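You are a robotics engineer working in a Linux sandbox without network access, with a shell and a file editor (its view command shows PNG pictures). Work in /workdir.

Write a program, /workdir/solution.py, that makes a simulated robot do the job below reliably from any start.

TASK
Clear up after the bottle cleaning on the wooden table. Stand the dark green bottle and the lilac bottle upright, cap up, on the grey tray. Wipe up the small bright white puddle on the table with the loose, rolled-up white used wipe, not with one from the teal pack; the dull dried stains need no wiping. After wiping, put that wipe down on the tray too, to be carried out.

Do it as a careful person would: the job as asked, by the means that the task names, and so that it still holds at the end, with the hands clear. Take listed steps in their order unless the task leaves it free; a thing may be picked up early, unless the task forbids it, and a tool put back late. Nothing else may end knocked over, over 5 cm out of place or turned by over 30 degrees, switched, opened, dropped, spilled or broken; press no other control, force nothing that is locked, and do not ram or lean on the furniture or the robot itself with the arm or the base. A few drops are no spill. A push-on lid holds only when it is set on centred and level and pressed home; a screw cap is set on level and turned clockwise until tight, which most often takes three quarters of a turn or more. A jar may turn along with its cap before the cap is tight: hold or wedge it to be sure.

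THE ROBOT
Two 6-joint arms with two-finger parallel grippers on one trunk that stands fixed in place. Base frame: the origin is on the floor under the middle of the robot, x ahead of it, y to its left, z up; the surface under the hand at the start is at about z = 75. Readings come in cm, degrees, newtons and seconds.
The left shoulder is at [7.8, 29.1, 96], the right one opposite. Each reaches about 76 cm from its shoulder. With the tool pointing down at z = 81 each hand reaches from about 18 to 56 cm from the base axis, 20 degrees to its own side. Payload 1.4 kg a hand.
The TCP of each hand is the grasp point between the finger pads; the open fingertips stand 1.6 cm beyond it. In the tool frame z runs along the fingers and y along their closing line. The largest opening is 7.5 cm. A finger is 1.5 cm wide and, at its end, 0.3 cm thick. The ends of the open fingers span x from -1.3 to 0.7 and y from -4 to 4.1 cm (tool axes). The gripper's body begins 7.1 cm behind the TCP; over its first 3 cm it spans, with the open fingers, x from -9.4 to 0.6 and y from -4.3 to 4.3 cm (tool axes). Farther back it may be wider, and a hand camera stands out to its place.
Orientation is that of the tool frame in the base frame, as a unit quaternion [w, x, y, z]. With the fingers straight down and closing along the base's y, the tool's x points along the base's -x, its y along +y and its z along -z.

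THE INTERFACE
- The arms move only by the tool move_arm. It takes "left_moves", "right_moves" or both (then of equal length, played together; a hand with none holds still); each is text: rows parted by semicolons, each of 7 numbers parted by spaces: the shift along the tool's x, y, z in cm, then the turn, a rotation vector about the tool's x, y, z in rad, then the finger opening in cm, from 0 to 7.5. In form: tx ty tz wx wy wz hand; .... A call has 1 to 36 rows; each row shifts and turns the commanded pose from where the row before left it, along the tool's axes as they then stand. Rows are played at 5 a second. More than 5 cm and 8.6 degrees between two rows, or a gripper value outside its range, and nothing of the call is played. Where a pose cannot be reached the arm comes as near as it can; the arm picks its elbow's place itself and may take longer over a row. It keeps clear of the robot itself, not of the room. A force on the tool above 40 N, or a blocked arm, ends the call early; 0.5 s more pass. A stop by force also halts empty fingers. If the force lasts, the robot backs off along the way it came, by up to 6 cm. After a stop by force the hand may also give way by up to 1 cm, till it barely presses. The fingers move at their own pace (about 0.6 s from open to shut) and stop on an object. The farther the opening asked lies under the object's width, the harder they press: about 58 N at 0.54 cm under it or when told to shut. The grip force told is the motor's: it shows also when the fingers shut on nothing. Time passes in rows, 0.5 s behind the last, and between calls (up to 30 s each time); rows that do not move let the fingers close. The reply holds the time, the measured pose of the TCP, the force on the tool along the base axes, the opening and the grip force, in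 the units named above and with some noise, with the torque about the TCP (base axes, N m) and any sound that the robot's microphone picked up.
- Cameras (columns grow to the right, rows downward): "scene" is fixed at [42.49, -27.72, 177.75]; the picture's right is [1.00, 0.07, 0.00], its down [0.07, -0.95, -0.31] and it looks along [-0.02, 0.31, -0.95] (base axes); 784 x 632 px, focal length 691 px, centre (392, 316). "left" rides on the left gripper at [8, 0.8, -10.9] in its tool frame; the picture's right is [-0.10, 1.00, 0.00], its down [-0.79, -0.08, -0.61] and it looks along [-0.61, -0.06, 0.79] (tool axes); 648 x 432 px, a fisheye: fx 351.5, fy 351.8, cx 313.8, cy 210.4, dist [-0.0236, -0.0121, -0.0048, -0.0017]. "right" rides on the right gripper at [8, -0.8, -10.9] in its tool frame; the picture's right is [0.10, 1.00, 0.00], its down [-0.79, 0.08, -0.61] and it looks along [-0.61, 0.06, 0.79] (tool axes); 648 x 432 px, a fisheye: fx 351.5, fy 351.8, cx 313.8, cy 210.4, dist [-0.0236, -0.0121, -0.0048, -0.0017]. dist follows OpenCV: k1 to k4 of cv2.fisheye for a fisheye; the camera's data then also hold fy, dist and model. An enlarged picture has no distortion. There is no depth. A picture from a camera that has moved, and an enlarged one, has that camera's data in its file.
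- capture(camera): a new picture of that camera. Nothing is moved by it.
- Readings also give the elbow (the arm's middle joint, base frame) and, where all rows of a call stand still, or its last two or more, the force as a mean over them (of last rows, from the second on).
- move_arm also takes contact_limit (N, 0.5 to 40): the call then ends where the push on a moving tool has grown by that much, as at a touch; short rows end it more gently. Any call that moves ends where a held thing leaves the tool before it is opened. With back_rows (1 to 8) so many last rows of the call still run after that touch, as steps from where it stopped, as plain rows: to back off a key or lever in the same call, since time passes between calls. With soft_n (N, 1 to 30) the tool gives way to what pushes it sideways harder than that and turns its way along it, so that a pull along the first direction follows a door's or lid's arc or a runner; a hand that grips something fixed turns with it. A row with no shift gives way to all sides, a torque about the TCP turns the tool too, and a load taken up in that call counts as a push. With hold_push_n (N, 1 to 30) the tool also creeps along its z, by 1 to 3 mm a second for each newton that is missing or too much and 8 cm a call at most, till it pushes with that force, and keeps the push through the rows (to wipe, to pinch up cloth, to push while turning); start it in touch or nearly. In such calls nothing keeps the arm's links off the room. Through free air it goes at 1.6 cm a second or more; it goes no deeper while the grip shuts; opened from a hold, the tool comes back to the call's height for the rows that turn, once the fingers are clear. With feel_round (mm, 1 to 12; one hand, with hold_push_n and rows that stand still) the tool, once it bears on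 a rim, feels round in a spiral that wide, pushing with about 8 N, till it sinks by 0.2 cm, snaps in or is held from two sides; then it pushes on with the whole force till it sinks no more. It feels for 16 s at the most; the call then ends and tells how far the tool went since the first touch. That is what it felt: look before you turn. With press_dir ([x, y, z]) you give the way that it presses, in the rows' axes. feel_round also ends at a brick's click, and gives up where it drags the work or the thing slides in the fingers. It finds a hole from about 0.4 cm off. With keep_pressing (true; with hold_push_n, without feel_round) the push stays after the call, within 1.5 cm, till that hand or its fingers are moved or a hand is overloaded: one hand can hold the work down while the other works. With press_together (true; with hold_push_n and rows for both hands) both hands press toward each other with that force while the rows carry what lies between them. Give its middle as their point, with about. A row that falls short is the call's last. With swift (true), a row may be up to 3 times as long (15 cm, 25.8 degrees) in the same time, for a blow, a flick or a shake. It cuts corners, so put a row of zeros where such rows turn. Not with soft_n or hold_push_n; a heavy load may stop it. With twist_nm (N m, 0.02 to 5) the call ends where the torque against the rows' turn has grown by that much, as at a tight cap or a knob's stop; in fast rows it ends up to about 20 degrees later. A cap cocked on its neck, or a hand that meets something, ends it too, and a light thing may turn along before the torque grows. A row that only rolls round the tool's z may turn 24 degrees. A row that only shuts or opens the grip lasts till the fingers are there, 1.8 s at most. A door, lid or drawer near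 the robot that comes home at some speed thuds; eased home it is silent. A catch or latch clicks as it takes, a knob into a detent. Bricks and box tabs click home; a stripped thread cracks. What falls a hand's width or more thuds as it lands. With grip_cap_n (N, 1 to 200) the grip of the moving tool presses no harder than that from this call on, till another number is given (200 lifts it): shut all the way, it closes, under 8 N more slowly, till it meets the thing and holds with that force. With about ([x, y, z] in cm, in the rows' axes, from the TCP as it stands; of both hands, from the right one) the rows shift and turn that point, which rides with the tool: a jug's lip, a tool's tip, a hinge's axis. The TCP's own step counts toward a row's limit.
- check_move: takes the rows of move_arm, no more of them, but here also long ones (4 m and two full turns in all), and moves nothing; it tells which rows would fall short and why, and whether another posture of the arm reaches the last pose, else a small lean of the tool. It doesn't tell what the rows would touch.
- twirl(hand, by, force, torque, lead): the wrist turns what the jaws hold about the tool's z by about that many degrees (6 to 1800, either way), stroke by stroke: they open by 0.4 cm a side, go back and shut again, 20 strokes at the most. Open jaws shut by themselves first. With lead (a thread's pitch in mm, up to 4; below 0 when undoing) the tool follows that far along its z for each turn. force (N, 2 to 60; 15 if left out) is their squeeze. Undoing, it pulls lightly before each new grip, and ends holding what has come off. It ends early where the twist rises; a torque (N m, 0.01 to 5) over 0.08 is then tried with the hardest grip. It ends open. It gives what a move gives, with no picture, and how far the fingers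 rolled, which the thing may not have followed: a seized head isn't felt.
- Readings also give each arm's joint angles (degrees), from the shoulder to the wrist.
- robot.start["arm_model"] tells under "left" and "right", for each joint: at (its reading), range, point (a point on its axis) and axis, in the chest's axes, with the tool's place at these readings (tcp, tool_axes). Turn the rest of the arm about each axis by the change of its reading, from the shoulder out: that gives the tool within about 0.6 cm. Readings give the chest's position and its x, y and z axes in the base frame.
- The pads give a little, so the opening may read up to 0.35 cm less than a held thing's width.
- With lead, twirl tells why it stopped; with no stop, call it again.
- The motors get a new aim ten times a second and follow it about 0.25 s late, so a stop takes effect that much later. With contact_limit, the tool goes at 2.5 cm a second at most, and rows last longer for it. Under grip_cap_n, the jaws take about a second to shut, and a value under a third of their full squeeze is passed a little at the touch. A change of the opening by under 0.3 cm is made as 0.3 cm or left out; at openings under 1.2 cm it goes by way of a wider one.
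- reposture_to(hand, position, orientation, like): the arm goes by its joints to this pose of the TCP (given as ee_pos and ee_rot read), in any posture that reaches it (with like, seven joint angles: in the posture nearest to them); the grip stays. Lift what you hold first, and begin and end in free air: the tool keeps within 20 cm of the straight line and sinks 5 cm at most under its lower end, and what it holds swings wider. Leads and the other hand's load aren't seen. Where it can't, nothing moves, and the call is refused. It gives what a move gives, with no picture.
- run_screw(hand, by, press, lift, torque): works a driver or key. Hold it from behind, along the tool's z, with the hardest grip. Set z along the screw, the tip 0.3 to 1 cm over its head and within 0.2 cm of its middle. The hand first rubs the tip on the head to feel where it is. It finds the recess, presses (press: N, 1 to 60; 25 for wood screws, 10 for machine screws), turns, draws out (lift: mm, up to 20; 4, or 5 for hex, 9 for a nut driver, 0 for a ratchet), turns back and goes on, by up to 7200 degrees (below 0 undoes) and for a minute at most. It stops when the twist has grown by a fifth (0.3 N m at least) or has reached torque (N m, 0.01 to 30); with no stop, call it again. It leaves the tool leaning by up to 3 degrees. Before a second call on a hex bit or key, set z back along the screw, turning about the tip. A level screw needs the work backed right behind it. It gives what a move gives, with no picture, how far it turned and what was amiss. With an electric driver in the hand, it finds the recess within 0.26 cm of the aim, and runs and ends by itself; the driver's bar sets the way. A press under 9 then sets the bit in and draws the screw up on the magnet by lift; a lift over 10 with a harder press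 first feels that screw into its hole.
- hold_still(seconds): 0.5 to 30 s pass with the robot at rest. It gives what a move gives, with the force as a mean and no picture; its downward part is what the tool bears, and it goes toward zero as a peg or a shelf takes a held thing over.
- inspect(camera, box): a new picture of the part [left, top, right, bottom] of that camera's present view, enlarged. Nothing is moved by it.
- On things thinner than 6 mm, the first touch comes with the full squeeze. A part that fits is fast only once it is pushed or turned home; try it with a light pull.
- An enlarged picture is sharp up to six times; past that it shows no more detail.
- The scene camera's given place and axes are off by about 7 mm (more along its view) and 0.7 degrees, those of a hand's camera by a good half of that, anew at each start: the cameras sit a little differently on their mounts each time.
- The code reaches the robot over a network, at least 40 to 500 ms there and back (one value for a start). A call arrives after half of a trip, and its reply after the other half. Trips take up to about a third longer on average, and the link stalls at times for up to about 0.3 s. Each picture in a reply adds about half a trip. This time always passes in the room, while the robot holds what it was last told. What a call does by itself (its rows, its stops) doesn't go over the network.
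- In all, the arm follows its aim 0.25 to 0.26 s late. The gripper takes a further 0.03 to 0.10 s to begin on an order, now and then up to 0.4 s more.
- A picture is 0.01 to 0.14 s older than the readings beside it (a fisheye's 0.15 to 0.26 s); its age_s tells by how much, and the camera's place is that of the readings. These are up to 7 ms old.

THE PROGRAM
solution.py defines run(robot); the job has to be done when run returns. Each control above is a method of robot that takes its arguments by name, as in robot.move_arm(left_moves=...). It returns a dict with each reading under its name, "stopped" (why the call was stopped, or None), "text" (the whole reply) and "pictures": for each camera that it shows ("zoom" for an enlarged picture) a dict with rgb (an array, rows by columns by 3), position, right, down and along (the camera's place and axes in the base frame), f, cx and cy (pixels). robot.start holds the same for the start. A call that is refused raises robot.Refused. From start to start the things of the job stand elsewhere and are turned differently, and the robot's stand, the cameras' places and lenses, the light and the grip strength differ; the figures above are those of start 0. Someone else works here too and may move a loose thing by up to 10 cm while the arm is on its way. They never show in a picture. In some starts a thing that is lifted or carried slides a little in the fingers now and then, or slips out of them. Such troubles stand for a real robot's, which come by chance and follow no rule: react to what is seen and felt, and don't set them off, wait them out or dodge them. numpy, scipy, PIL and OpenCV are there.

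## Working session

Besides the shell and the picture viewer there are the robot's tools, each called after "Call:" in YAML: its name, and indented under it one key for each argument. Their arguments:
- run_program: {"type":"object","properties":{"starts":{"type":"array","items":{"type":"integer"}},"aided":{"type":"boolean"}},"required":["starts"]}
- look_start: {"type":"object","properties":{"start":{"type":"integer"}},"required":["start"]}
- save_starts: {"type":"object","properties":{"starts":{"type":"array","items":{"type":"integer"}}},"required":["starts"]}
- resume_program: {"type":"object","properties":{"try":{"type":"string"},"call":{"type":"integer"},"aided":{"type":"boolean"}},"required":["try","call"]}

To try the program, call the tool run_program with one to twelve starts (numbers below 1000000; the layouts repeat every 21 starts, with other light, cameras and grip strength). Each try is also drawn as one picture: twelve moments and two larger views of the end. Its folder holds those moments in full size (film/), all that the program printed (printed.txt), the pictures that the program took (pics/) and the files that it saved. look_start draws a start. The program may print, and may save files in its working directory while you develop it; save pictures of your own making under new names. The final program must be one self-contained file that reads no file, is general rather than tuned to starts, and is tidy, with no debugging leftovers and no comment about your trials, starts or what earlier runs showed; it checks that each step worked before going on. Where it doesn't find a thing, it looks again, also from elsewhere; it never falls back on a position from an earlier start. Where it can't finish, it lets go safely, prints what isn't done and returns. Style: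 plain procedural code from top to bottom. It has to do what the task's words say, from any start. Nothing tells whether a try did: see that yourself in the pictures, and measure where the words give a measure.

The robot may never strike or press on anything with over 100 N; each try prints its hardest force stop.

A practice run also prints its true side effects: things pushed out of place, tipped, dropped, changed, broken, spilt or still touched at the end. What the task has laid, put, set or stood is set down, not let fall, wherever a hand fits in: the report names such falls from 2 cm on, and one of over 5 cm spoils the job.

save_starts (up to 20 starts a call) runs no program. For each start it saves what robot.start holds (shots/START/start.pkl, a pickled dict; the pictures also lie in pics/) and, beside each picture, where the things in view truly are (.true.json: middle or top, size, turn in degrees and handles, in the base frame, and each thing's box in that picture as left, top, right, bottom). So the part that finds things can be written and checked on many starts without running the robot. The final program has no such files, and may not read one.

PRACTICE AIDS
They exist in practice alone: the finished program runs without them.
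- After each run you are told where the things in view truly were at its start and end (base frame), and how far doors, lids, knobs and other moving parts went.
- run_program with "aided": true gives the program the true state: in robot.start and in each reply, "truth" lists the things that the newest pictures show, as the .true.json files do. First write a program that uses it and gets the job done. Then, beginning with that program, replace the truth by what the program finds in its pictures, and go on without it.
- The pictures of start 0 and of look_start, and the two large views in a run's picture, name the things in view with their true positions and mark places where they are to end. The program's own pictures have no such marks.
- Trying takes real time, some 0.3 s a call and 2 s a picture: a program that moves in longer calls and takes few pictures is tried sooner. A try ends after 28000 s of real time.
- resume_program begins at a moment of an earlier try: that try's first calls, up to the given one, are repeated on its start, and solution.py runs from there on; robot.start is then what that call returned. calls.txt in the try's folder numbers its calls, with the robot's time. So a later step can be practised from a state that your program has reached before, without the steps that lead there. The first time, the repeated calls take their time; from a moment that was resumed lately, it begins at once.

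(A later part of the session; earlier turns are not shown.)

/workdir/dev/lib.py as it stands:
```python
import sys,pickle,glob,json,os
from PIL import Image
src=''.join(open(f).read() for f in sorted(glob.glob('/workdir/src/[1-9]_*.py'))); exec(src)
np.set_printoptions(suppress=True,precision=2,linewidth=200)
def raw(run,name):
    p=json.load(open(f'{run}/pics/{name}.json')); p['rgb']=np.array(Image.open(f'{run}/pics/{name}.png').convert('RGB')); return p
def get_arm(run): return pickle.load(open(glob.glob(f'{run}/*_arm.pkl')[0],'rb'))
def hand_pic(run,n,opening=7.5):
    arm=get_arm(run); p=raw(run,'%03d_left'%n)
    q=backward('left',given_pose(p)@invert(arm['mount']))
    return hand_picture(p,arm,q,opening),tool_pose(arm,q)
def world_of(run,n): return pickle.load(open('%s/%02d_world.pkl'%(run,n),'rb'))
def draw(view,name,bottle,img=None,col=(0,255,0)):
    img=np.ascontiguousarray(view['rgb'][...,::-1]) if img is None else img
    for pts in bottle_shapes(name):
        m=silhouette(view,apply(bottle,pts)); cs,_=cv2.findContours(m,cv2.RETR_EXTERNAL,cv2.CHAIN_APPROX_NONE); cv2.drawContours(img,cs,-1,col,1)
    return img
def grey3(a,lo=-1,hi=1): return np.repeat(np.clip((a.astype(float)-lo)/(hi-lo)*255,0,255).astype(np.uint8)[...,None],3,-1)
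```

Call:
run_program:
  starts: [112,114,117,118,119,120,121,122,123,124,125,142]

```text
start 112: the program ran to its end; ended at 289 s after 191 calls; force stops 0; side effects: none; picture: runs/022_start112/film.png
truly, at the start (base frame, cm): dark green bottle middle [57.3, 14.1, 77.0], turned 166.0 degrees; tray top [44.6, -16.0, 75.4], turned -8.0 degrees; lilac bottle middle [42.4, 31.9, 82.3], turned -7.0 degrees; used wet wipe middle [32.0, 20.2, 75.9], its own corners [[27.1, 21.9, 76.6], [28.8, 20.8, 76.5], [29.5, 22.0, 75.1], [27.2, 23.1, 75.4]], 11% lying open; lilac bottle's flip lid middle [42.4, 31.9, 89.9], turned to -0.0 degrees (shut 0.0, open 150.0); bottle tray middle [44.6, -16.0, 76.1], turned -8.0 degrees; dark green bottle's flip lid middle [59.4, 22.1, 77.0], turned to -0.0 degrees (shut 0.0, open 150.0); dark red bottle's flip lid middle [68.6, 37.5, 91.2], turned to -0.0 degrees (shut 0.0, open 150.0); dark red bottle middle [68.6, 37.5, 83.0], turned -14.0 degrees
truly, at the end (base frame, cm): dark green bottle middle [39.1, -21.7, 83.4], turned 31.0 degrees; tray top [44.6, -16.0, 75.4], turned -8.0 degrees; lilac bottle middle [48.5, -10.9, 82.7], turned -137.0 degrees; used wet wipe middle [35.3, -10.7, 76.4], its own corners [[39.6, -8.2, 76.0], [37.8, -8.7, 76.8], [35.0, -6.0, 75.9], [39.4, -7.7, 75.4]], 15% lying open; dark green bottle's flip lid middle [39.1, -21.7, 91.6], turned to -0.0 degrees (shut 0.0, open 150.0); small trash bin middle [53.0, -50.0, 83.1], turned -60.0 degrees; lilac bottle's flip lid middle [48.4, -10.9, 90.3], turned to -0.0 degrees (shut 0.0, open 150.0); bottle tray middle [44.6, -16.0, 76.1], turned -8.0 degrees
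truly, parts that move: lilac bottle's flip lid turns from 0 (shut) to 150 (open) degrees: -0 at the start, -0 to -0 on the way, -0 at the end; dark green bottle's flip lid turns from 0 (shut) to 150 (open) degrees: -0 at the start, -0 to -0 on the way, -0 at the end; dark red bottle's flip lid turns from 0 (shut) to 150 (open) degrees: -0 at the start, -0 to -0 on the way, -0 at the end; white bottle's flip lid turns from 0 (shut) to 150 (open) degrees: -0 at the start, -0 to -0 on the way, -0 at the end
The job is done.

start 114: the program ran to its end; ended at 323 s after 210 calls; force stops 0; side effects: none; picture: runs/022_start114/film.png
truly, at the start (base frame, cm): dark green bottle middle [57.3, 14.1, 77.0], turned 166.0 degrees; tray top [51.5, -20.9, 75.4], turned 179.0 degrees; lilac bottle middle [47.0, 15.0, 82.3], turned 150.0 degrees; used wet wipe middle [32.0, 20.2, 75.9], its own corners [[27.1, 21.9, 76.6], [28.8, 20.8, 76.5], [29.5, 22.0, 75.1], [27.2, 23.1, 75.4]], 11% lying open; lilac bottle's flip lid middle [47.0, 15.0, 89.9], turned to -0.0 degrees (shut 0.0, open 150.0); dark green bottle's flip lid middle [59.4, 22.1, 77.0], turned to -0.0 degrees (shut 0.0, open 150.0); bottle tray middle [51.5, -20.9, 76.1], turned 179.0 degrees; dark red bottle's flip lid middle [68.6, 37.5, 91.2], turned to -0.0 degrees (shut 0.0, open 150.0)
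truly, at the end (base frame, cm): dark green bottle middle [57.4, -18.3, 83.4], turned 72.0 degrees; tray top [51.5, -20.9, 75.4], turned 179.0 degrees; lilac bottle middle [37.8, -26.8, 82.7], turned 36.0 degrees; used wet wipe middle [41.8, -13.2, 76.2], its own corners [[47.0, -12.7, 76.5], [45.1, -12.3, 76.1], [44.0, -11.7, 75.4], [46.4, -12.0, 75.4]], 16% lying open; lilac bottle's flip lid middle [37.8, -26.8, 90.3], turned to -0.0 degrees (shut 0.0, open 150.0); small trash bin middle [53.0, -50.0, 83.1], turned -60.0 degrees; dark green bottle's flip lid middle [57.5, -18.3, 91.6], turned to -0.0 degrees (shut 0.0, open 150.0)
truly, parts that move: lilac bottle's flip lid turns from 0 (shut) to 150 (open) degrees: -0 at the start, -0 to -0 on the way, -0 at the end; dark green bottle's flip lid turns from 0 (shut) to 150 (open) degrees: -0 at the start, -0 to -0 on the way, -0 at the end; dark red bottle's flip lid turns from 0 (shut) to 150 (open) degrees: -0 at the start, -0 to -0 on the way, -0 at the end; white bottle's flip lid turns from 0 (shut) to 150 (open) degrees: -0 at the start, -0 to -0 on the way, -0 at the end; beige bottle's flip lid turns from 0 (shut) to 150 (open) degrees: -0 at the start, -0 to -0 on the way, -0 at the end
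The job is done.

start 117: the program ran to its end; ended at 330 s after 201 calls; force stops 0; side effects: none; picture: runs/022_start117/film.png
truly, at the start (base frame, cm): dark green bottle middle [57.3, 14.1, 77.0], turned 166.0 degrees; tray top [44.4, -18.5, 75.4], turned 178.0 degrees; lilac bottle middle [43.9, 37.7, 82.3], turned -114.0 degrees; used wet wipe middle [32.0, 20.2, 75.9], its own corners [[27.1, 21.9, 76.6], [28.8, 20.8, 76.5], [29.5, 22.0, 75.1], [27.2, 23.1, 75.4]], 11% lying open; lilac bottle's flip lid middle [43.9, 37.7, 89.9], turned to -0.0 degrees (shut 0.0, open 150.0); bottle tray middle [44.4, -18.5, 76.1], turned 178.0 degrees; dark green bottle's flip lid middle [59.4, 22.1, 77.0], turned to -0.0 degrees (shut 0.0, open 150.0)
truly, at the end (base frame, cm): dark green bottle middle [41.6, -24.5, 83.4], turned 46.0 degrees; tray top [44.4, -18.5, 75.4], turned 178.0 degrees; lilac bottle middle [50.7, -13.1, 82.7], turned -134.0 degrees; used wet wipe middle [34.6, -10.6, 76.4], its own corners [[39.5, -9.5, 76.4], [37.5, -9.2, 76.6], [35.9, -6.6, 75.4], [39.4, -8.9, 75.4]], 16% lying open; dark green bottle's flip lid middle [41.7, -24.6, 91.6], turned to -0.0 degrees (shut 0.0, open 150.0); small trash bin middle [53.0, -50.0, 83.1], turned -60.0 degrees; lilac bottle's flip lid middle [50.6, -13.1, 90.3], turned to -0.0 degrees (shut 0.0, open 150.0); bottle tray middle [44.4, -18.5, 76.1], turned 178.0 degrees
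truly, parts that move: lilac bottle's flip lid turns from 0 (shut) to 150 (open) degrees: -0 at the start, -0 to -0 on the way, -0 at the end; dark green bottle's flip lid turns from 0 (shut) to 150 (open) degrees: -0 at the start, -0 to -0 on the way, -0 at the end; dark red bottle's flip lid turns from 0 (shut) to 150 (open) degrees: -0 at the start, -0 to -0 on the way, -0 at the end; white bottle's flip lid turns from 0 (shut) to 150 (open) degrees: -0 at the start, -0 to -0 on the way, -0 at the end
The job is done.

start 118: the program ran to its end; ended at 339 s after 217 calls; force stops 0; side effects: none; picture: runs/022_start118/film.png
truly, at the start (base frame, cm): dark green bottle middle [57.3, 14.1, 77.0], turned 166.0 degrees; tray top [46.8, -13.8, 75.4], turned 4.0 degrees; lilac bottle middle [52.4, 36.4, 82.3], turned -136.0 degrees; used wet wipe middle [32.0, 20.2, 75.9], its own corners [[27.1, 21.9, 76.6], [28.8, 20.8, 76.5], [29.5, 22.0, 75.1], [27.2, 23.1, 75.4]], 11% lying open; lilac bottle's flip lid middle [52.4, 36.4, 89.9], turned to -0.0 degrees (shut 0.0, open 150.0); bottle tray middle [46.8, -13.8, 76.1], turned 4.0 degrees; dark green bottle's flip lid middle [59.4, 22.1, 77.0], turned to -0.0 degrees (shut 0.0, open 150.0); dark red bottle's flip lid middle [68.6, 37.5, 91.2], turned to -0.0 degrees (shut 0.0, open 150.0); dark red bottle middle [68.6, 37.5, 83.0], turned -14.0 degrees
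truly, at the end (base frame, cm): dark green bottle middle [36.7, -23.6, 83.4], turned 2.0 degrees; tray top [46.8, -13.8, 75.4], turned 4.0 degrees; lilac bottle middle [55.9, -16.9, 82.7], turned -115.0 degrees; used wet wipe middle [37.3, -10.3, 76.2], its own corners [[32.1, -10.1, 76.6], [34.0, -10.7, 76.2], [35.0, -14.1, 75.4], [32.5, -11.8, 75.7]], 20% lying open; dark green bottle's flip lid middle [36.7, -23.6, 91.6], turned to -0.0 degrees (shut 0.0, open 150.0); small trash bin middle [53.0, -50.0, 83.1], turned -60.0 degrees; lilac bottle's flip lid middle [55.9, -16.9, 90.3], turned to -0.0 degrees (shut 0.0, open 150.0)
truly, parts that move: lilac bottle's flip lid turns from 0 (shut) to 150 (open) degrees: -0 at the start, -0 to -0 on the way, -0 at the end; dark green bottle's flip lid turns from 0 (shut) to 150 (open) degrees: -0 at the start, -0 to -0 on the way, -0 at the end; dark red bottle's flip lid turns from 0 (shut) to 150 (open) degrees: -0 at the start, -0 to -0 on the way, -0 at the end; white bottle's flip lid turns from 0 (shut) to 150 (open) degrees: -0 at the start, -0 to -0 on the way, -0 at the end; beige bottle's flip lid turns from 0 (shut) to 150 (open) degrees: -0 at the start, -0 to -0 on the way, -0 at the end
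The job is done.

start 119: the program ran to its end; ended at 326 s after 197 calls; force stops 0; side effects: none; picture: runs/022_start119/film.png
truly, at the start (base frame, cm): dark green bottle middle [57.3, 24.1, 77.0], turned 166.0 degrees; tray top [42.4, -6.2, 75.4], turned -10.0 degrees; lilac bottle middle [42.8, 33.6, 82.3], turned -51.0 degrees; used wet wipe middle [32.0, 30.2, 75.9], its own corners [[27.1, 31.9, 76.6], [28.8, 30.8, 76.5], [29.5, 32.0, 75.1], [27.2, 33.1, 75.4]], 11% lying open; lilac bottle's flip lid middle [42.8, 33.6, 89.9], turned to -0.0 degrees (shut 0.0, open 150.0); bottle tray middle [42.4, -6.2, 76.1], turned -10.0 degrees; dark green bottle's flip lid middle [59.4, 32.1, 77.0], turned to -0.0 degrees (shut 0.0, open 150.0); dark red bottle's flip lid middle [68.6, 47.5, 91.2], turned to -0.0 degrees (shut 0.0, open 150.0); dark red bottle middle [68.6, 47.5, 83.0], turned -14.0 degrees
truly, at the end (base frame, cm): dark green bottle middle [54.2, -8.6, 83.4], turned 61.0 degrees; tray top [42.4, -6.2, 75.4], turned -10.0 degrees; lilac bottle middle [33.6, -10.9, 82.7], turned -158.0 degrees; used wet wipe middle [37.2, 0.7, 76.2], its own corners [[32.6, 2.9, 76.9], [34.4, 1.7, 76.6], [33.4, -0.8, 75.4], [32.1, 1.8, 75.8]], 18% lying open; lilac bottle's flip lid middle [33.6, -10.9, 90.3], turned to -0.0 degrees (shut 0.0, open 150.0); small trash bin middle [53.0, -40.0, 83.1], turned -60.0 degrees
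truly, parts that move: lilac bottle's flip lid turns from 0 (shut) to 150 (open) degrees: -0 at the start, -0 to -0 on the way, -0 at the end; dark green bottle's flip lid turns from 0 (shut) to 150 (open) degrees: -0 at the start, -0 to -0 on the way, -0 at the end; dark red bottle's flip lid turns from 0 (shut) to 150 (open) degrees: -0 at the start, -0 to -0 on the way, -0 at the end; white bottle's flip lid turns from 0 (shut) to 150 (open) degrees: -0 at the start, -0 to -0 on the way, -0 at the end; beige bottle's flip lid turns from 0 (shut) to 150 (open) degrees: -0 at the start, -0 to -0 on the way, -0 at the end
The job is done.

start 120: the program ran to its end; ended at 351 s after 218 calls; force stops 0; side effects: none; picture: runs/022_start120/film.png
truly, at the start (base frame, cm): dark green bottle middle [57.3, 19.1, 77.0], turned 166.0 degrees; tray top [40.2, -12.5, 75.4], turned 4.0 degrees; lilac bottle middle [50.3, 42.8, 82.3], turned -146.0 degrees; used wet wipe middle [32.0, 25.2, 75.9], its own corners [[27.1, 26.9, 76.6], [28.8, 25.8, 76.5], [29.5, 27.0, 75.1], [27.2, 28.1, 75.4]], 11% lying open; bottle tray middle [40.2, -12.5, 76.1], turned 4.0 degrees; lilac bottle's flip lid middle [50.3, 42.8, 89.9], turned to -0.0 degrees (shut 0.0, open 150.0); dark green bottle's flip lid middle [59.4, 27.1, 77.0], turned to -0.0 degrees (shut 0.0, open 150.0); dark red bottle's flip lid middle [68.6, 42.5, 91.2], turned to -0.0 degrees (shut 0.0, open 150.0); dark red bottle middle [68.6, 42.5, 83.0], turned -14.0 degrees
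truly, at the end (base frame, cm): dark green bottle middle [30.0, -22.5, 83.4], turned -1.0 degrees; tray top [40.2, -12.5, 75.4], turned 4.0 degrees; lilac bottle middle [51.3, -6.1, 82.7], turned -135.0 degrees; used wet wipe middle [33.2, -5.1, 76.2], its own corners [[28.8, -2.3, 76.4], [30.2, -3.8, 76.3], [29.3, -7.1, 75.7], [27.9, -4.9, 75.4]], 19% lying open; dark green bottle's flip lid middle [30.0, -22.5, 91.6], turned to -0.0 degrees (shut 0.0, open 150.0); small trash bin middle [53.0, -45.0, 83.1], turned -60.0 degrees; bottle tray middle [40.2, -12.5, 76.1], turned 4.0 degrees
truly, parts that move: lilac bottle's flip lid turns from 0 (shut) to 150 (open) degrees: -0 at the start, -0 to -0 on the way, -0 at the end; dark green bottle's flip lid turns from 0 (shut) to 150 (open) degrees: -0 at the start, -0 to -0 on the way, -0 at the end; dark red bottle's flip lid turns from 0 (shut) to 150 (open) degrees: -0 at the start, -0 to -0 on the way, -0 at the end; white bottle's flip lid turns from 0 (shut) to 150 (open) degrees: -0 at the start, -0 to -0 on the way, -0 at the end
The job is done.

start 121: the program ran to its end; ended at 328 s after 192 calls; force stops 0; side effects: none; picture: runs/022_start121/film.png
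truly, at the start (base frame, cm): dark green bottle middle [44.7, 36.4, 77.0], turned -150.0 degrees; tray top [56.6, 0.0, 75.4], turned 45.0 degrees; lilac bottle middle [37.9, 29.5, 82.3], turned 132.0 degrees; used wet wipe middle [22.5, 22.7, 75.9], its own corners [[17.8, 20.5, 76.6], [19.8, 21.0, 76.5], [19.5, 22.3, 75.1], [17.1, 21.5, 75.4]], 11% lying open; lilac bottle's flip lid middle [37.9, 29.6, 89.9], turned to -0.0 degrees (shut 0.0, open 150.0); dark green bottle's flip lid middle [40.5, 43.5, 77.0], turned to -0.0 degrees (shut 0.0, open 150.0); dark red bottle's flip lid middle [36.2, 60.8, 91.2], turned to -0.0 degrees (shut 0.0, open 150.0); dark red bottle middle [36.1, 60.9, 83.0], turned 31.0 degrees; bottle tray middle [56.6, 0.0, 76.1], turned 45.0 degrees; white bottle's flip lid middle [36.8, 76.1, 87.7], turned to -0.0 degrees (shut 0.0, open 150.0)
truly, at the end (base frame, cm): dark green bottle middle [65.4, 7.9, 83.4], turned 99.0 degrees; tray top [56.6, 0.0, 75.4], turned 45.0 degrees; lilac bottle middle [52.5, -11.6, 82.7], turned 45.0 degrees; used wet wipe middle [56.6, 11.0, 76.2], its own corners [[59.6, 15.2, 76.8], [58.3, 13.9, 76.0], [56.1, 14.6, 76.0], [59.2, 14.8, 75.5]], 17% lying open; dark red bottle's flip lid middle [36.2, 60.8, 91.2], turned to -0.0 degrees (shut 0.0, open 150.0); dark red bottle middle [36.1, 60.9, 83.0], turned 31.0 degrees; white bottle's flip lid middle [36.8, 76.1, 87.7], turned to -0.0 degrees (shut 0.0, open 150.0); white bottle middle [36.8, 76.1, 81.2], turned 39.0 degrees; lilac bottle's flip lid middle [52.5, -11.6, 90.3], turned to -0.0 degrees (shut 0.0, open 150.0)
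truly, parts that move: lilac bottle's flip lid turns from 0 (shut) to 150 (open) degrees: -0 at the start, -0 to -0 on the way, -0 at the end; dark green bottle's flip lid turns from 0 (shut) to 150 (open) degrees: -0 at the start, -0 to -0 on the way, -0 at the end; dark red bottle's flip lid turns from 0 (shut) to 150 (open) degrees: -0 at the start, -0 to -0 on the way, -0 at the end; white bottle's flip lid turns from 0 (shut) to 150 (open) degrees: -0 at the start, -0 to -0 on the way, -0 at the end
The job is done.

start 122: the program ran to its end; ended at 341 s after 195 calls; force stops 0; side effects: none; picture: runs/022_start122/film.png
truly, at the start (base frame, cm): dark green bottle middle [57.3, 19.1, 77.0], turned 166.0 degrees; tray top [42.7, -10.8, 75.4], turned 173.0 degrees; lilac bottle middle [55.4, 37.9, 82.3], turned 53.0 degrees; used wet wipe middle [32.0, 25.2, 75.9], its own corners [[27.1, 26.9, 76.6], [28.8, 25.8, 76.5], [29.5, 27.0, 75.1], [27.2, 28.1, 75.4]], 11% lying open; bottle tray middle [42.7, -10.8, 76.1], turned 173.0 degrees; lilac bottle's flip lid middle [55.4, 37.9, 89.9], turned to -0.0 degrees (shut 0.0, open 150.0); dark green bottle's flip lid middle [59.4, 27.1, 77.0], turned to -0.0 degrees (shut 0.0, open 150.0); dark red bottle's flip lid middle [68.6, 42.5, 91.2], turned to -0.0 degrees (shut 0.0, open 150.0); dark red bottle middle [68.6, 42.5, 83.0], turned -14.0 degrees
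truly, at the end (base frame, cm): dark green bottle middle [54.4, -12.3, 83.4], turned 75.0 degrees; tray top [42.7, -10.8, 75.4], turned 173.0 degrees; lilac bottle middle [27.8, -17.4, 82.7], turned -19.0 degrees; used wet wipe middle [34.7, -6.0, 76.5], its own corners [[29.7, -7.2, 76.7], [31.8, -7.3, 77.1], [32.7, -9.1, 75.4], [29.6, -6.9, 75.5]], 13% lying open; lilac bottle's flip lid middle [27.8, -17.4, 90.3], turned to -0.0 degrees (shut 0.0, open 150.0); small trash bin middle [53.0, -45.0, 83.1], turned -60.0 degrees; dark green bottle's flip lid middle [54.5, -12.3, 91.6], turned to -0.0 degrees (shut 0.0, open 150.0)
truly, parts that move: lilac bottle's flip lid turns from 0 (shut) to 150 (open) degrees: -0 at the start, -0 to -0 on the way, -0 at the end; dark green bottle's flip lid turns from 0 (shut) to 150 (open) degrees: -0 at the start, -0 to -0 on the way, -0 at the end; dark red bottle's flip lid turns from 0 (shut) to 150 (open) degrees: -0 at the start, -0 to -0 on the way, -0 at the end; white bottle's flip lid turns from 0 (shut) to 150 (open) degrees: -0 at the start, -0 to -0 on the way, -0 at the end; beige bottle's flip lid turns from 0 (shut) to 150 (open) degrees: -0 at the start, -0 to -0 on the way, -0 at the end
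The job is done.

start 123: the program ran to its end; ended at 328 s after 199 calls; force stops 0; side effects: none; picture: runs/022_start123/film.png
truly, at the start (base frame, cm): dark green bottle middle [57.3, 19.1, 77.0], turned 166.0 degrees; tray top [41.4, -12.5, 75.4], turned -7.0 degrees; lilac bottle middle [52.0, 35.1, 82.3], turned 35.0 degrees; used wet wipe middle [32.0, 25.2, 75.9], its own corners [[27.1, 26.9, 76.6], [28.8, 25.8, 76.5], [29.5, 27.0, 75.1], [27.2, 28.1, 75.4]], 11% lying open; bottle tray middle [41.4, -12.5, 76.1], turned -7.0 degrees; lilac bottle's flip lid middle [52.0, 35.1, 89.9], turned to -0.0 degrees (shut 0.0, open 150.0); dark green bottle's flip lid middle [59.4, 27.1, 77.0], turned to -0.0 degrees (shut 0.0, open 150.0); dark red bottle's flip lid middle [68.6, 42.5, 91.2], turned to -0.0 degrees (shut 0.0, open 150.0)
truly, at the end (base frame, cm): dark green bottle middle [51.0, -5.5, 83.4], turned 14.0 degrees; tray top [41.4, -12.5, 75.4], turned -7.0 degrees; lilac bottle middle [38.5, -18.3, 82.7], turned 29.0 degrees; used wet wipe middle [33.0, -5.0, 76.3], its own corners [[28.4, -3.6, 76.5], [29.8, -4.8, 76.8], [29.7, -8.0, 75.8], [28.2, -5.1, 75.7]], 16% lying open; lilac bottle's flip lid middle [38.5, -18.3, 90.3], turned to -0.0 degrees (shut 0.0, open 150.0); small trash bin middle [53.0, -45.0, 83.1], turned -60.0 degrees; bottle tray middle [41.4, -12.5, 76.1], turned -7.0 degrees
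truly, parts that move: lilac bottle's flip lid turns from 0 (shut) to 150 (open) degrees: -0 at the start, -0 to -0 on the way, -0 at the end; dark green bottle's flip lid turns from 0 (shut) to 150 (open) degrees: -0 at the start, -0 to -0 on the way, -0 at the end; dark red bottle's flip lid turns from 0 (shut) to 150 (open) degrees: -0 at the start, -0 to -0 on the way, -0 at the end; white bottle's flip lid turns from 0 (shut) to 150 (open) degrees: -0 at the start, -0 to -0 on the way, -0 at the end
The job is done.

start 124: the program ran to its end; ended at 331 s after 210 calls; force stops 0; side effects: none; picture: runs/022_start124/film.png
truly, at the start (base frame, cm): dark green bottle middle [57.3, 24.1, 77.0], turned 166.0 degrees; tray top [42.4, -9.2, 75.4], turned -177.0 degrees; lilac bottle middle [46.3, 47.3, 82.3], turned -60.0 degrees; used wet wipe middle [32.0, 30.2, 75.9], its own corners [[27.1, 31.9, 76.6], [28.8, 30.8, 76.5], [29.5, 32.0, 75.1], [27.2, 33.1, 75.4]], 11% lying open; lilac bottle's flip lid middle [46.3, 47.3, 89.9], turned to -0.0 degrees (shut 0.0, open 150.0); bottle tray middle [42.4, -9.2, 76.1], turned -177.0 degrees; dark green bottle's flip lid middle [59.4, 32.1, 77.0], turned to -0.0 degrees (shut 0.0, open 150.0); dark red bottle's flip lid middle [68.6, 47.5, 91.2], turned to -0.0 degrees (shut 0.0, open 150.0); dark red bottle middle [68.6, 47.5, 83.0], turned -14.0 degrees
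truly, at the end (base frame, cm): dark green bottle middle [31.7, -19.0, 83.4], turned 1.0 degrees; tray top [42.4, -9.2, 75.4], turned -177.0 degrees; lilac bottle middle [51.4, -3.6, 82.7], turned -135.0 degrees; used wet wipe middle [32.9, -3.1, 76.2], its own corners [[28.1, -1.3, 76.9], [29.7, -2.4, 76.2], [29.5, -4.1, 75.4], [28.6, -1.1, 75.4]], 15% lying open; dark green bottle's flip lid middle [31.7, -19.1, 91.6], turned to -0.0 degrees (shut 0.0, open 150.0); small trash bin middle [53.0, -40.0, 83.1], turned -60.0 degrees
truly, parts that move: lilac bottle's flip lid turns from 0 (shut) to 150 (open) degrees: -0 at the start, -0 to -0 on the way, -0 at the end; dark green bottle's flip lid turns from 0 (shut) to 150 (open) degrees: -0 at the start, -0 to -0 on the way, -0 at the end; dark red bottle's flip lid turns from 0 (shut) to 150 (open) degrees: -0 at the start, -0 to -0 on the way, -0 at the end; white bottle's flip lid turns from 0 (shut) to 150 (open) degrees: -0 at the start, -0 to -0 on the way, -0 at the end
The job is done.

start 125: the program ran to its end; ended at 302 s after 193 calls; force stops 0; side effects: none; picture: runs/022_start125/film.png
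truly, at the start (base frame, cm): dark green bottle middle [57.3, 14.1, 77.0], turned 166.0 degrees; tray top [47.4, -19.3, 75.4], turned -5.0 degrees; lilac bottle middle [50.3, 32.8, 82.3], turned 167.0 degrees; used wet wipe middle [32.0, 20.2, 75.9], its own corners [[27.1, 21.9, 76.6], [28.8, 20.8, 76.5], [29.5, 22.0, 75.1], [27.2, 23.1, 75.4]], 11% lying open; lilac bottle's flip lid middle [50.3, 32.8, 89.9], turned to -0.0 degrees (shut 0.0, open 150.0); dark green bottle's flip lid middle [59.4, 22.1, 77.0], turned to -0.0 degrees (shut 0.0, open 150.0); bottle tray middle [47.4, -19.3, 76.1], turned -5.0 degrees; dark red bottle's flip lid middle [68.6, 37.5, 91.2], turned to -0.0 degrees (shut 0.0, open 150.0); dark red bottle middle [68.6, 37.5, 83.0], turned -14.0 degrees
truly, at the end (base frame, cm): dark green bottle middle [56.5, -17.5, 83.4], turned 75.0 degrees; tray top [47.4, -19.2, 75.4], turned -5.0 degrees; lilac bottle middle [36.3, -24.5, 82.7], turned 30.0 degrees; used wet wipe middle [39.2, -14.4, 76.4], its own corners [[34.2, -15.6, 76.4], [36.2, -15.5, 77.1], [37.4, -17.7, 75.4], [34.5, -16.8, 75.8]], 13% lying open; lilac bottle's flip lid middle [36.3, -24.5, 90.3], turned to -0.0 degrees (shut 0.0, open 150.0); small trash bin middle [53.0, -50.0, 83.1], turned -60.0 degrees; dark green bottle's flip lid middle [56.5, -17.5, 91.6], turned to -0.0 degrees (shut 0.0, open 150.0); bottle tray middle [47.4, -19.2, 76.1], turned -5.0 degrees
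truly, parts that move: lilac bottle's flip lid turns from 0 (shut) to 150 (open) degrees: -0 at the start, -0 to -0 on the way, -0 at the end; dark green bottle's flip lid turns from 0 (shut) to 150 (open) degrees: -0 at the start, -0 to -0 on the way, -0 at the end; dark red bottle's flip lid turns from 0 (shut) to 150 (open) degrees: -0 at the start, -0 to -0 on the way, -0 at the end; white bottle's flip lid turns from 0 (shut) to 150 (open) degrees: -0 at the start, -0 to -0 on the way, -0 at the end; beige bottle's flip lid turns from 0 (shut) to 150 (open) degrees: -0 at the start, -0 to -0 on the way, -0 at the end
The job is done.

start 142: the program ran to its end; ended at 284 s after 195 calls; force stops 0; side effects: none; picture: runs/022_start142/film.png
truly, at the start (base frame, cm): dark green bottle middle [44.7, 36.4, 77.0], turned -150.0 degrees; tray top [56.6, 0.0, 75.4], turned 45.0 degrees; lilac bottle middle [37.9, 29.5, 82.3], turned 132.0 degrees; used wet wipe middle [22.5, 22.7, 75.9], its own corners [[17.8, 20.5, 76.6], [19.8, 21.0, 76.5], [19.5, 22.3, 75.1], [17.1, 21.5, 75.4]], 11% lying open; lilac bottle's flip lid middle [37.9, 29.6, 89.9], turned to -0.0 degrees (shut 0.0, open 150.0); dark red bottle's flip lid middle [36.2, 60.8, 91.2], turned to -0.0 degrees (shut 0.0, open 150.0); dark green bottle's flip lid middle [40.5, 43.5, 77.0], turned to -0.0 degrees (shut 0.0, open 150.0); dark red bottle middle [36.1, 60.9, 83.0], turned 31.0 degrees; bottle tray middle [56.6, 0.0, 76.1], turned 45.0 degrees; white bottle's flip lid middle [36.8, 76.1, 87.7], turned to -0.0 degrees (shut 0.0, open 150.0); white bottle middle [36.8, 76.1, 81.2], turned 39.0 degrees
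truly, at the end (base frame, cm): dark green bottle middle [65.5, 4.0, 83.4], turned 85.0 degrees; tray top [56.6, 0.0, 75.4], turned 45.0 degrees; lilac bottle middle [52.5, -12.3, 82.7], turned 46.0 degrees; used wet wipe middle [48.3, -1.3, 76.2], its own corners [[44.8, -5.0, 76.7], [46.5, -3.8, 76.9], [48.5, -5.7, 76.3], [45.3, -5.6, 75.4]], 17% lying open; dark red bottle's flip lid middle [36.2, 60.8, 91.2], turned to -0.0 degrees (shut 0.0, open 150.0); dark red bottle middle [36.1, 60.9, 83.0], turned 31.0 degrees; white bottle's flip lid middle [36.8, 76.1, 87.7], turned to -0.0 degrees (shut 0.0, open 150.0); white bottle middle [36.8, 76.1, 81.2], turned 39.0 degrees; lilac bottle's flip lid middle [52.5, -12.3, 90.3], turned to -0.0 degrees (shut 0.0, open 150.0)
truly, parts that move: lilac bottle's flip lid turns from 0 (shut) to 150 (open) degrees: -0 at the start, -0 to -0 on the way, -0 at the end; dark red bottle's flip lid turns from 0 (shut) to 150 (open) degrees: -0 at the start, -0 to -0 on the way, -0 at the end; dark green bottle's flip lid turns from 0 (shut) to 150 (open) degrees: -0 at the start, -0 to -0 on the way, -0 at the end; white bottle's flip lid turns from 0 (shut) to 150 (open) degrees: -0 at the start, -0 to -0 on the way, -0 at the end; beige bottle's flip lid turns from 0 (shut) to 150 (open) degrees: -0 at the start, -0 to -0 on the way, -0 at the end
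The job is done.
```

```bash
cd /workdir; cat dev/sum.py; python dev/sum.py 022 2>&1 | cut -c1-220 | tail -50
```

```text
# summary of a batch: troubles + before/after crop round the puddle from the first and last parked scene picture
exec(open('/workdir/dev/lib.py').read())
tiles=[]
for run in sorted(glob.glob('/workdir/runs/%s_start*'%sys.argv[1]),key=lambda r:int(r.split('start')[-1])):
    fs=sorted(glob.glob(run+'/pics/*_scene.png'))
    first,last=[dict(p,pose=given_pose(p),clear=np.ones(p['rgb'].shape[:2],np.uint8)) for p in (raw(run,os.path.basename(f)[:-4]) for f in (fs[1],fs[-1]))]
    tray=find_tray(first); b={n:find_bottle([first],n,tray) for n in BOTTLES}; b={n:v for n,v in b.items() if v is not None}
    P=find_puddle(first,tray,b); m=P['middle'] if P else np.array([35,12,75.])
    o=np.arange(-12,12,0.1); area=np.dstack([*np.meshgrid(m[0]+o,m[1]-o),np.full((len(o),)*2,TABLE)])
    t=np.vstack([sample(p,p['rgb'],area)[...,::-1] for p in (first,last)][(0 if len(sys.argv)>2 else 1):]).copy(); cv2.putText(t,run.split('start')[-1],(3,16),0,0.5,(255,255,0),1)
    tiles.append(t)
    if os.path.exists(run+'/log.txt'):
        L=open(run+'/log.txt').read().split('\n')
        print(run.split('/')[-1],[l.strip()[3:60] for l in L if '!!' in l],'stops',sum('stopped' in l for l in L),'smears',[l.split()[2] for l in L if 'find_smears' in l])
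while len(tiles)%6: tiles.append(0*tiles[0])
cv2.imwrite('/workdir/dev/t.png',np.vstack([np.hstack(tiles[i:i+6]) for i in range(0,len(tiles),6)]))
022_start112 [] stops 0 smears ['[]']
022_start114 [] stops 0 smears ['n=139', '[]']
022_start117 [] stops 0 smears ['[]']
022_start118 [] stops 0 smears ['n=61', '[]']
022_start119 [] stops 0 smears ['[]']
022_start120 [] stops 0 smears ['n=289', '[]']
022_start121 [] stops 0 smears ['[]']
022_start122 [] stops 0 smears ['[]']
022_start123 [] stops 0 smears ['[]']
022_start124 [] stops 0 smears ['n=117', '[]']
022_start125 [] stops 0 smears ['[]']
022_start142 [] stops 0 smears ['[]']
```

```bash
cd /workdir && cat dev/film.py; ls runs/022_start112/film runs/022_start112/pics | head -70
```

```text
exec(open('/workdir/dev/lib.py').read())
tiles=[]
for run in sorted(glob.glob('/workdir/runs/%s_start*'%sys.argv[1]),key=lambda r:int(r.split('start')[-1])):
    fs=sorted(glob.glob(run+'/pics/*_scene.png'))
    first,last=[dict(p,pose=given_pose(p),clear=np.ones(p['rgb'].shape[:2],np.uint8)) for p in (raw(run,os.path.basename(f)[:-4]) for f in (fs[1],fs[-1]))]
    tray=find_tray(first); b={n:find_bottle([first],n,tray) for n in BOTTLES}; b={n:v for n,v in b.items() if v is not None}
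    P=find_puddle(first,tray,b); m=P['middle'] if P else np.array([35,12,75.])
    o=np.arange(-12,12,0.1); area=np.dstack([*np.meshgrid(m[0]+o,m[1]-o),np.full((len(o),)*2,TABLE)])
    r=cv2.GaussianBlur(sample(last,last['rgb'].astype(np.float32),area),(0,0),1.5); w=r[...,2]/(r[...,0]+12); w-=np.median(w)
    t=grey3(w,-0.05,0.15).copy(); cv2.circle(t,(120,120),24,(0,0,255),1); cv2.putText(t,run.split('start')[-1],(3,16),0,0.5,(255,255,0),1)
    tiles.append(t)
while len(tiles)%6: tiles.append(0*tiles[0])
cv2.imwrite('/workdir/dev/t.png',np.vstack([np.hstack(tiles[i:i+6]) for i in range(0,len(tiles),6)]))
runs/022_start112/film:
00_0s.png
01_25s.png
02_44s.png
03_63s.png
04_85s.png
05_102s.png
06_121s.png
07_140s.png
08_169s.png
09_211s.png
10_256s.png
11_289s.png

runs/022_start112/pics:
000_left.json
000_left.png
000_right.json
000_right.png
000_scene.json
000_scene.png
003_scene.json
003_scene.png
006_left.json
006_left.png
010_left.json
010_left.png
014_left.json
014_left.png
018_left.json
018_left.png
021_left.json
021_left.png
025_left.json
025_left.png
029_left.json
029_left.png
031_scene.json
031_scene.png
036_left.json
036_left.png
037_scene.json
037_scene.png
055_left.json
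055_left.png
058_left.json
058_left.png
059_scene.json
059_scene.png
065_left.json
065_left.png
066_scene.json
066_scene.png
079_left.json
079_left.png
080_scene.json
080_scene.png
092_scene.json
092_scene.png
097_left.json
097_left.png
098_scene.json
098_scene.png
109_left.json
109_left.png
113_left.json
113_left.png
114_scene.json
114_scene.png
121_left.json
```

```bash
cd /workdir && python dev/sum.py 022 both >/dev/null; cp dev/t.png dev/t2.png; python dev/film.py 022
```

```text
(no output)
```

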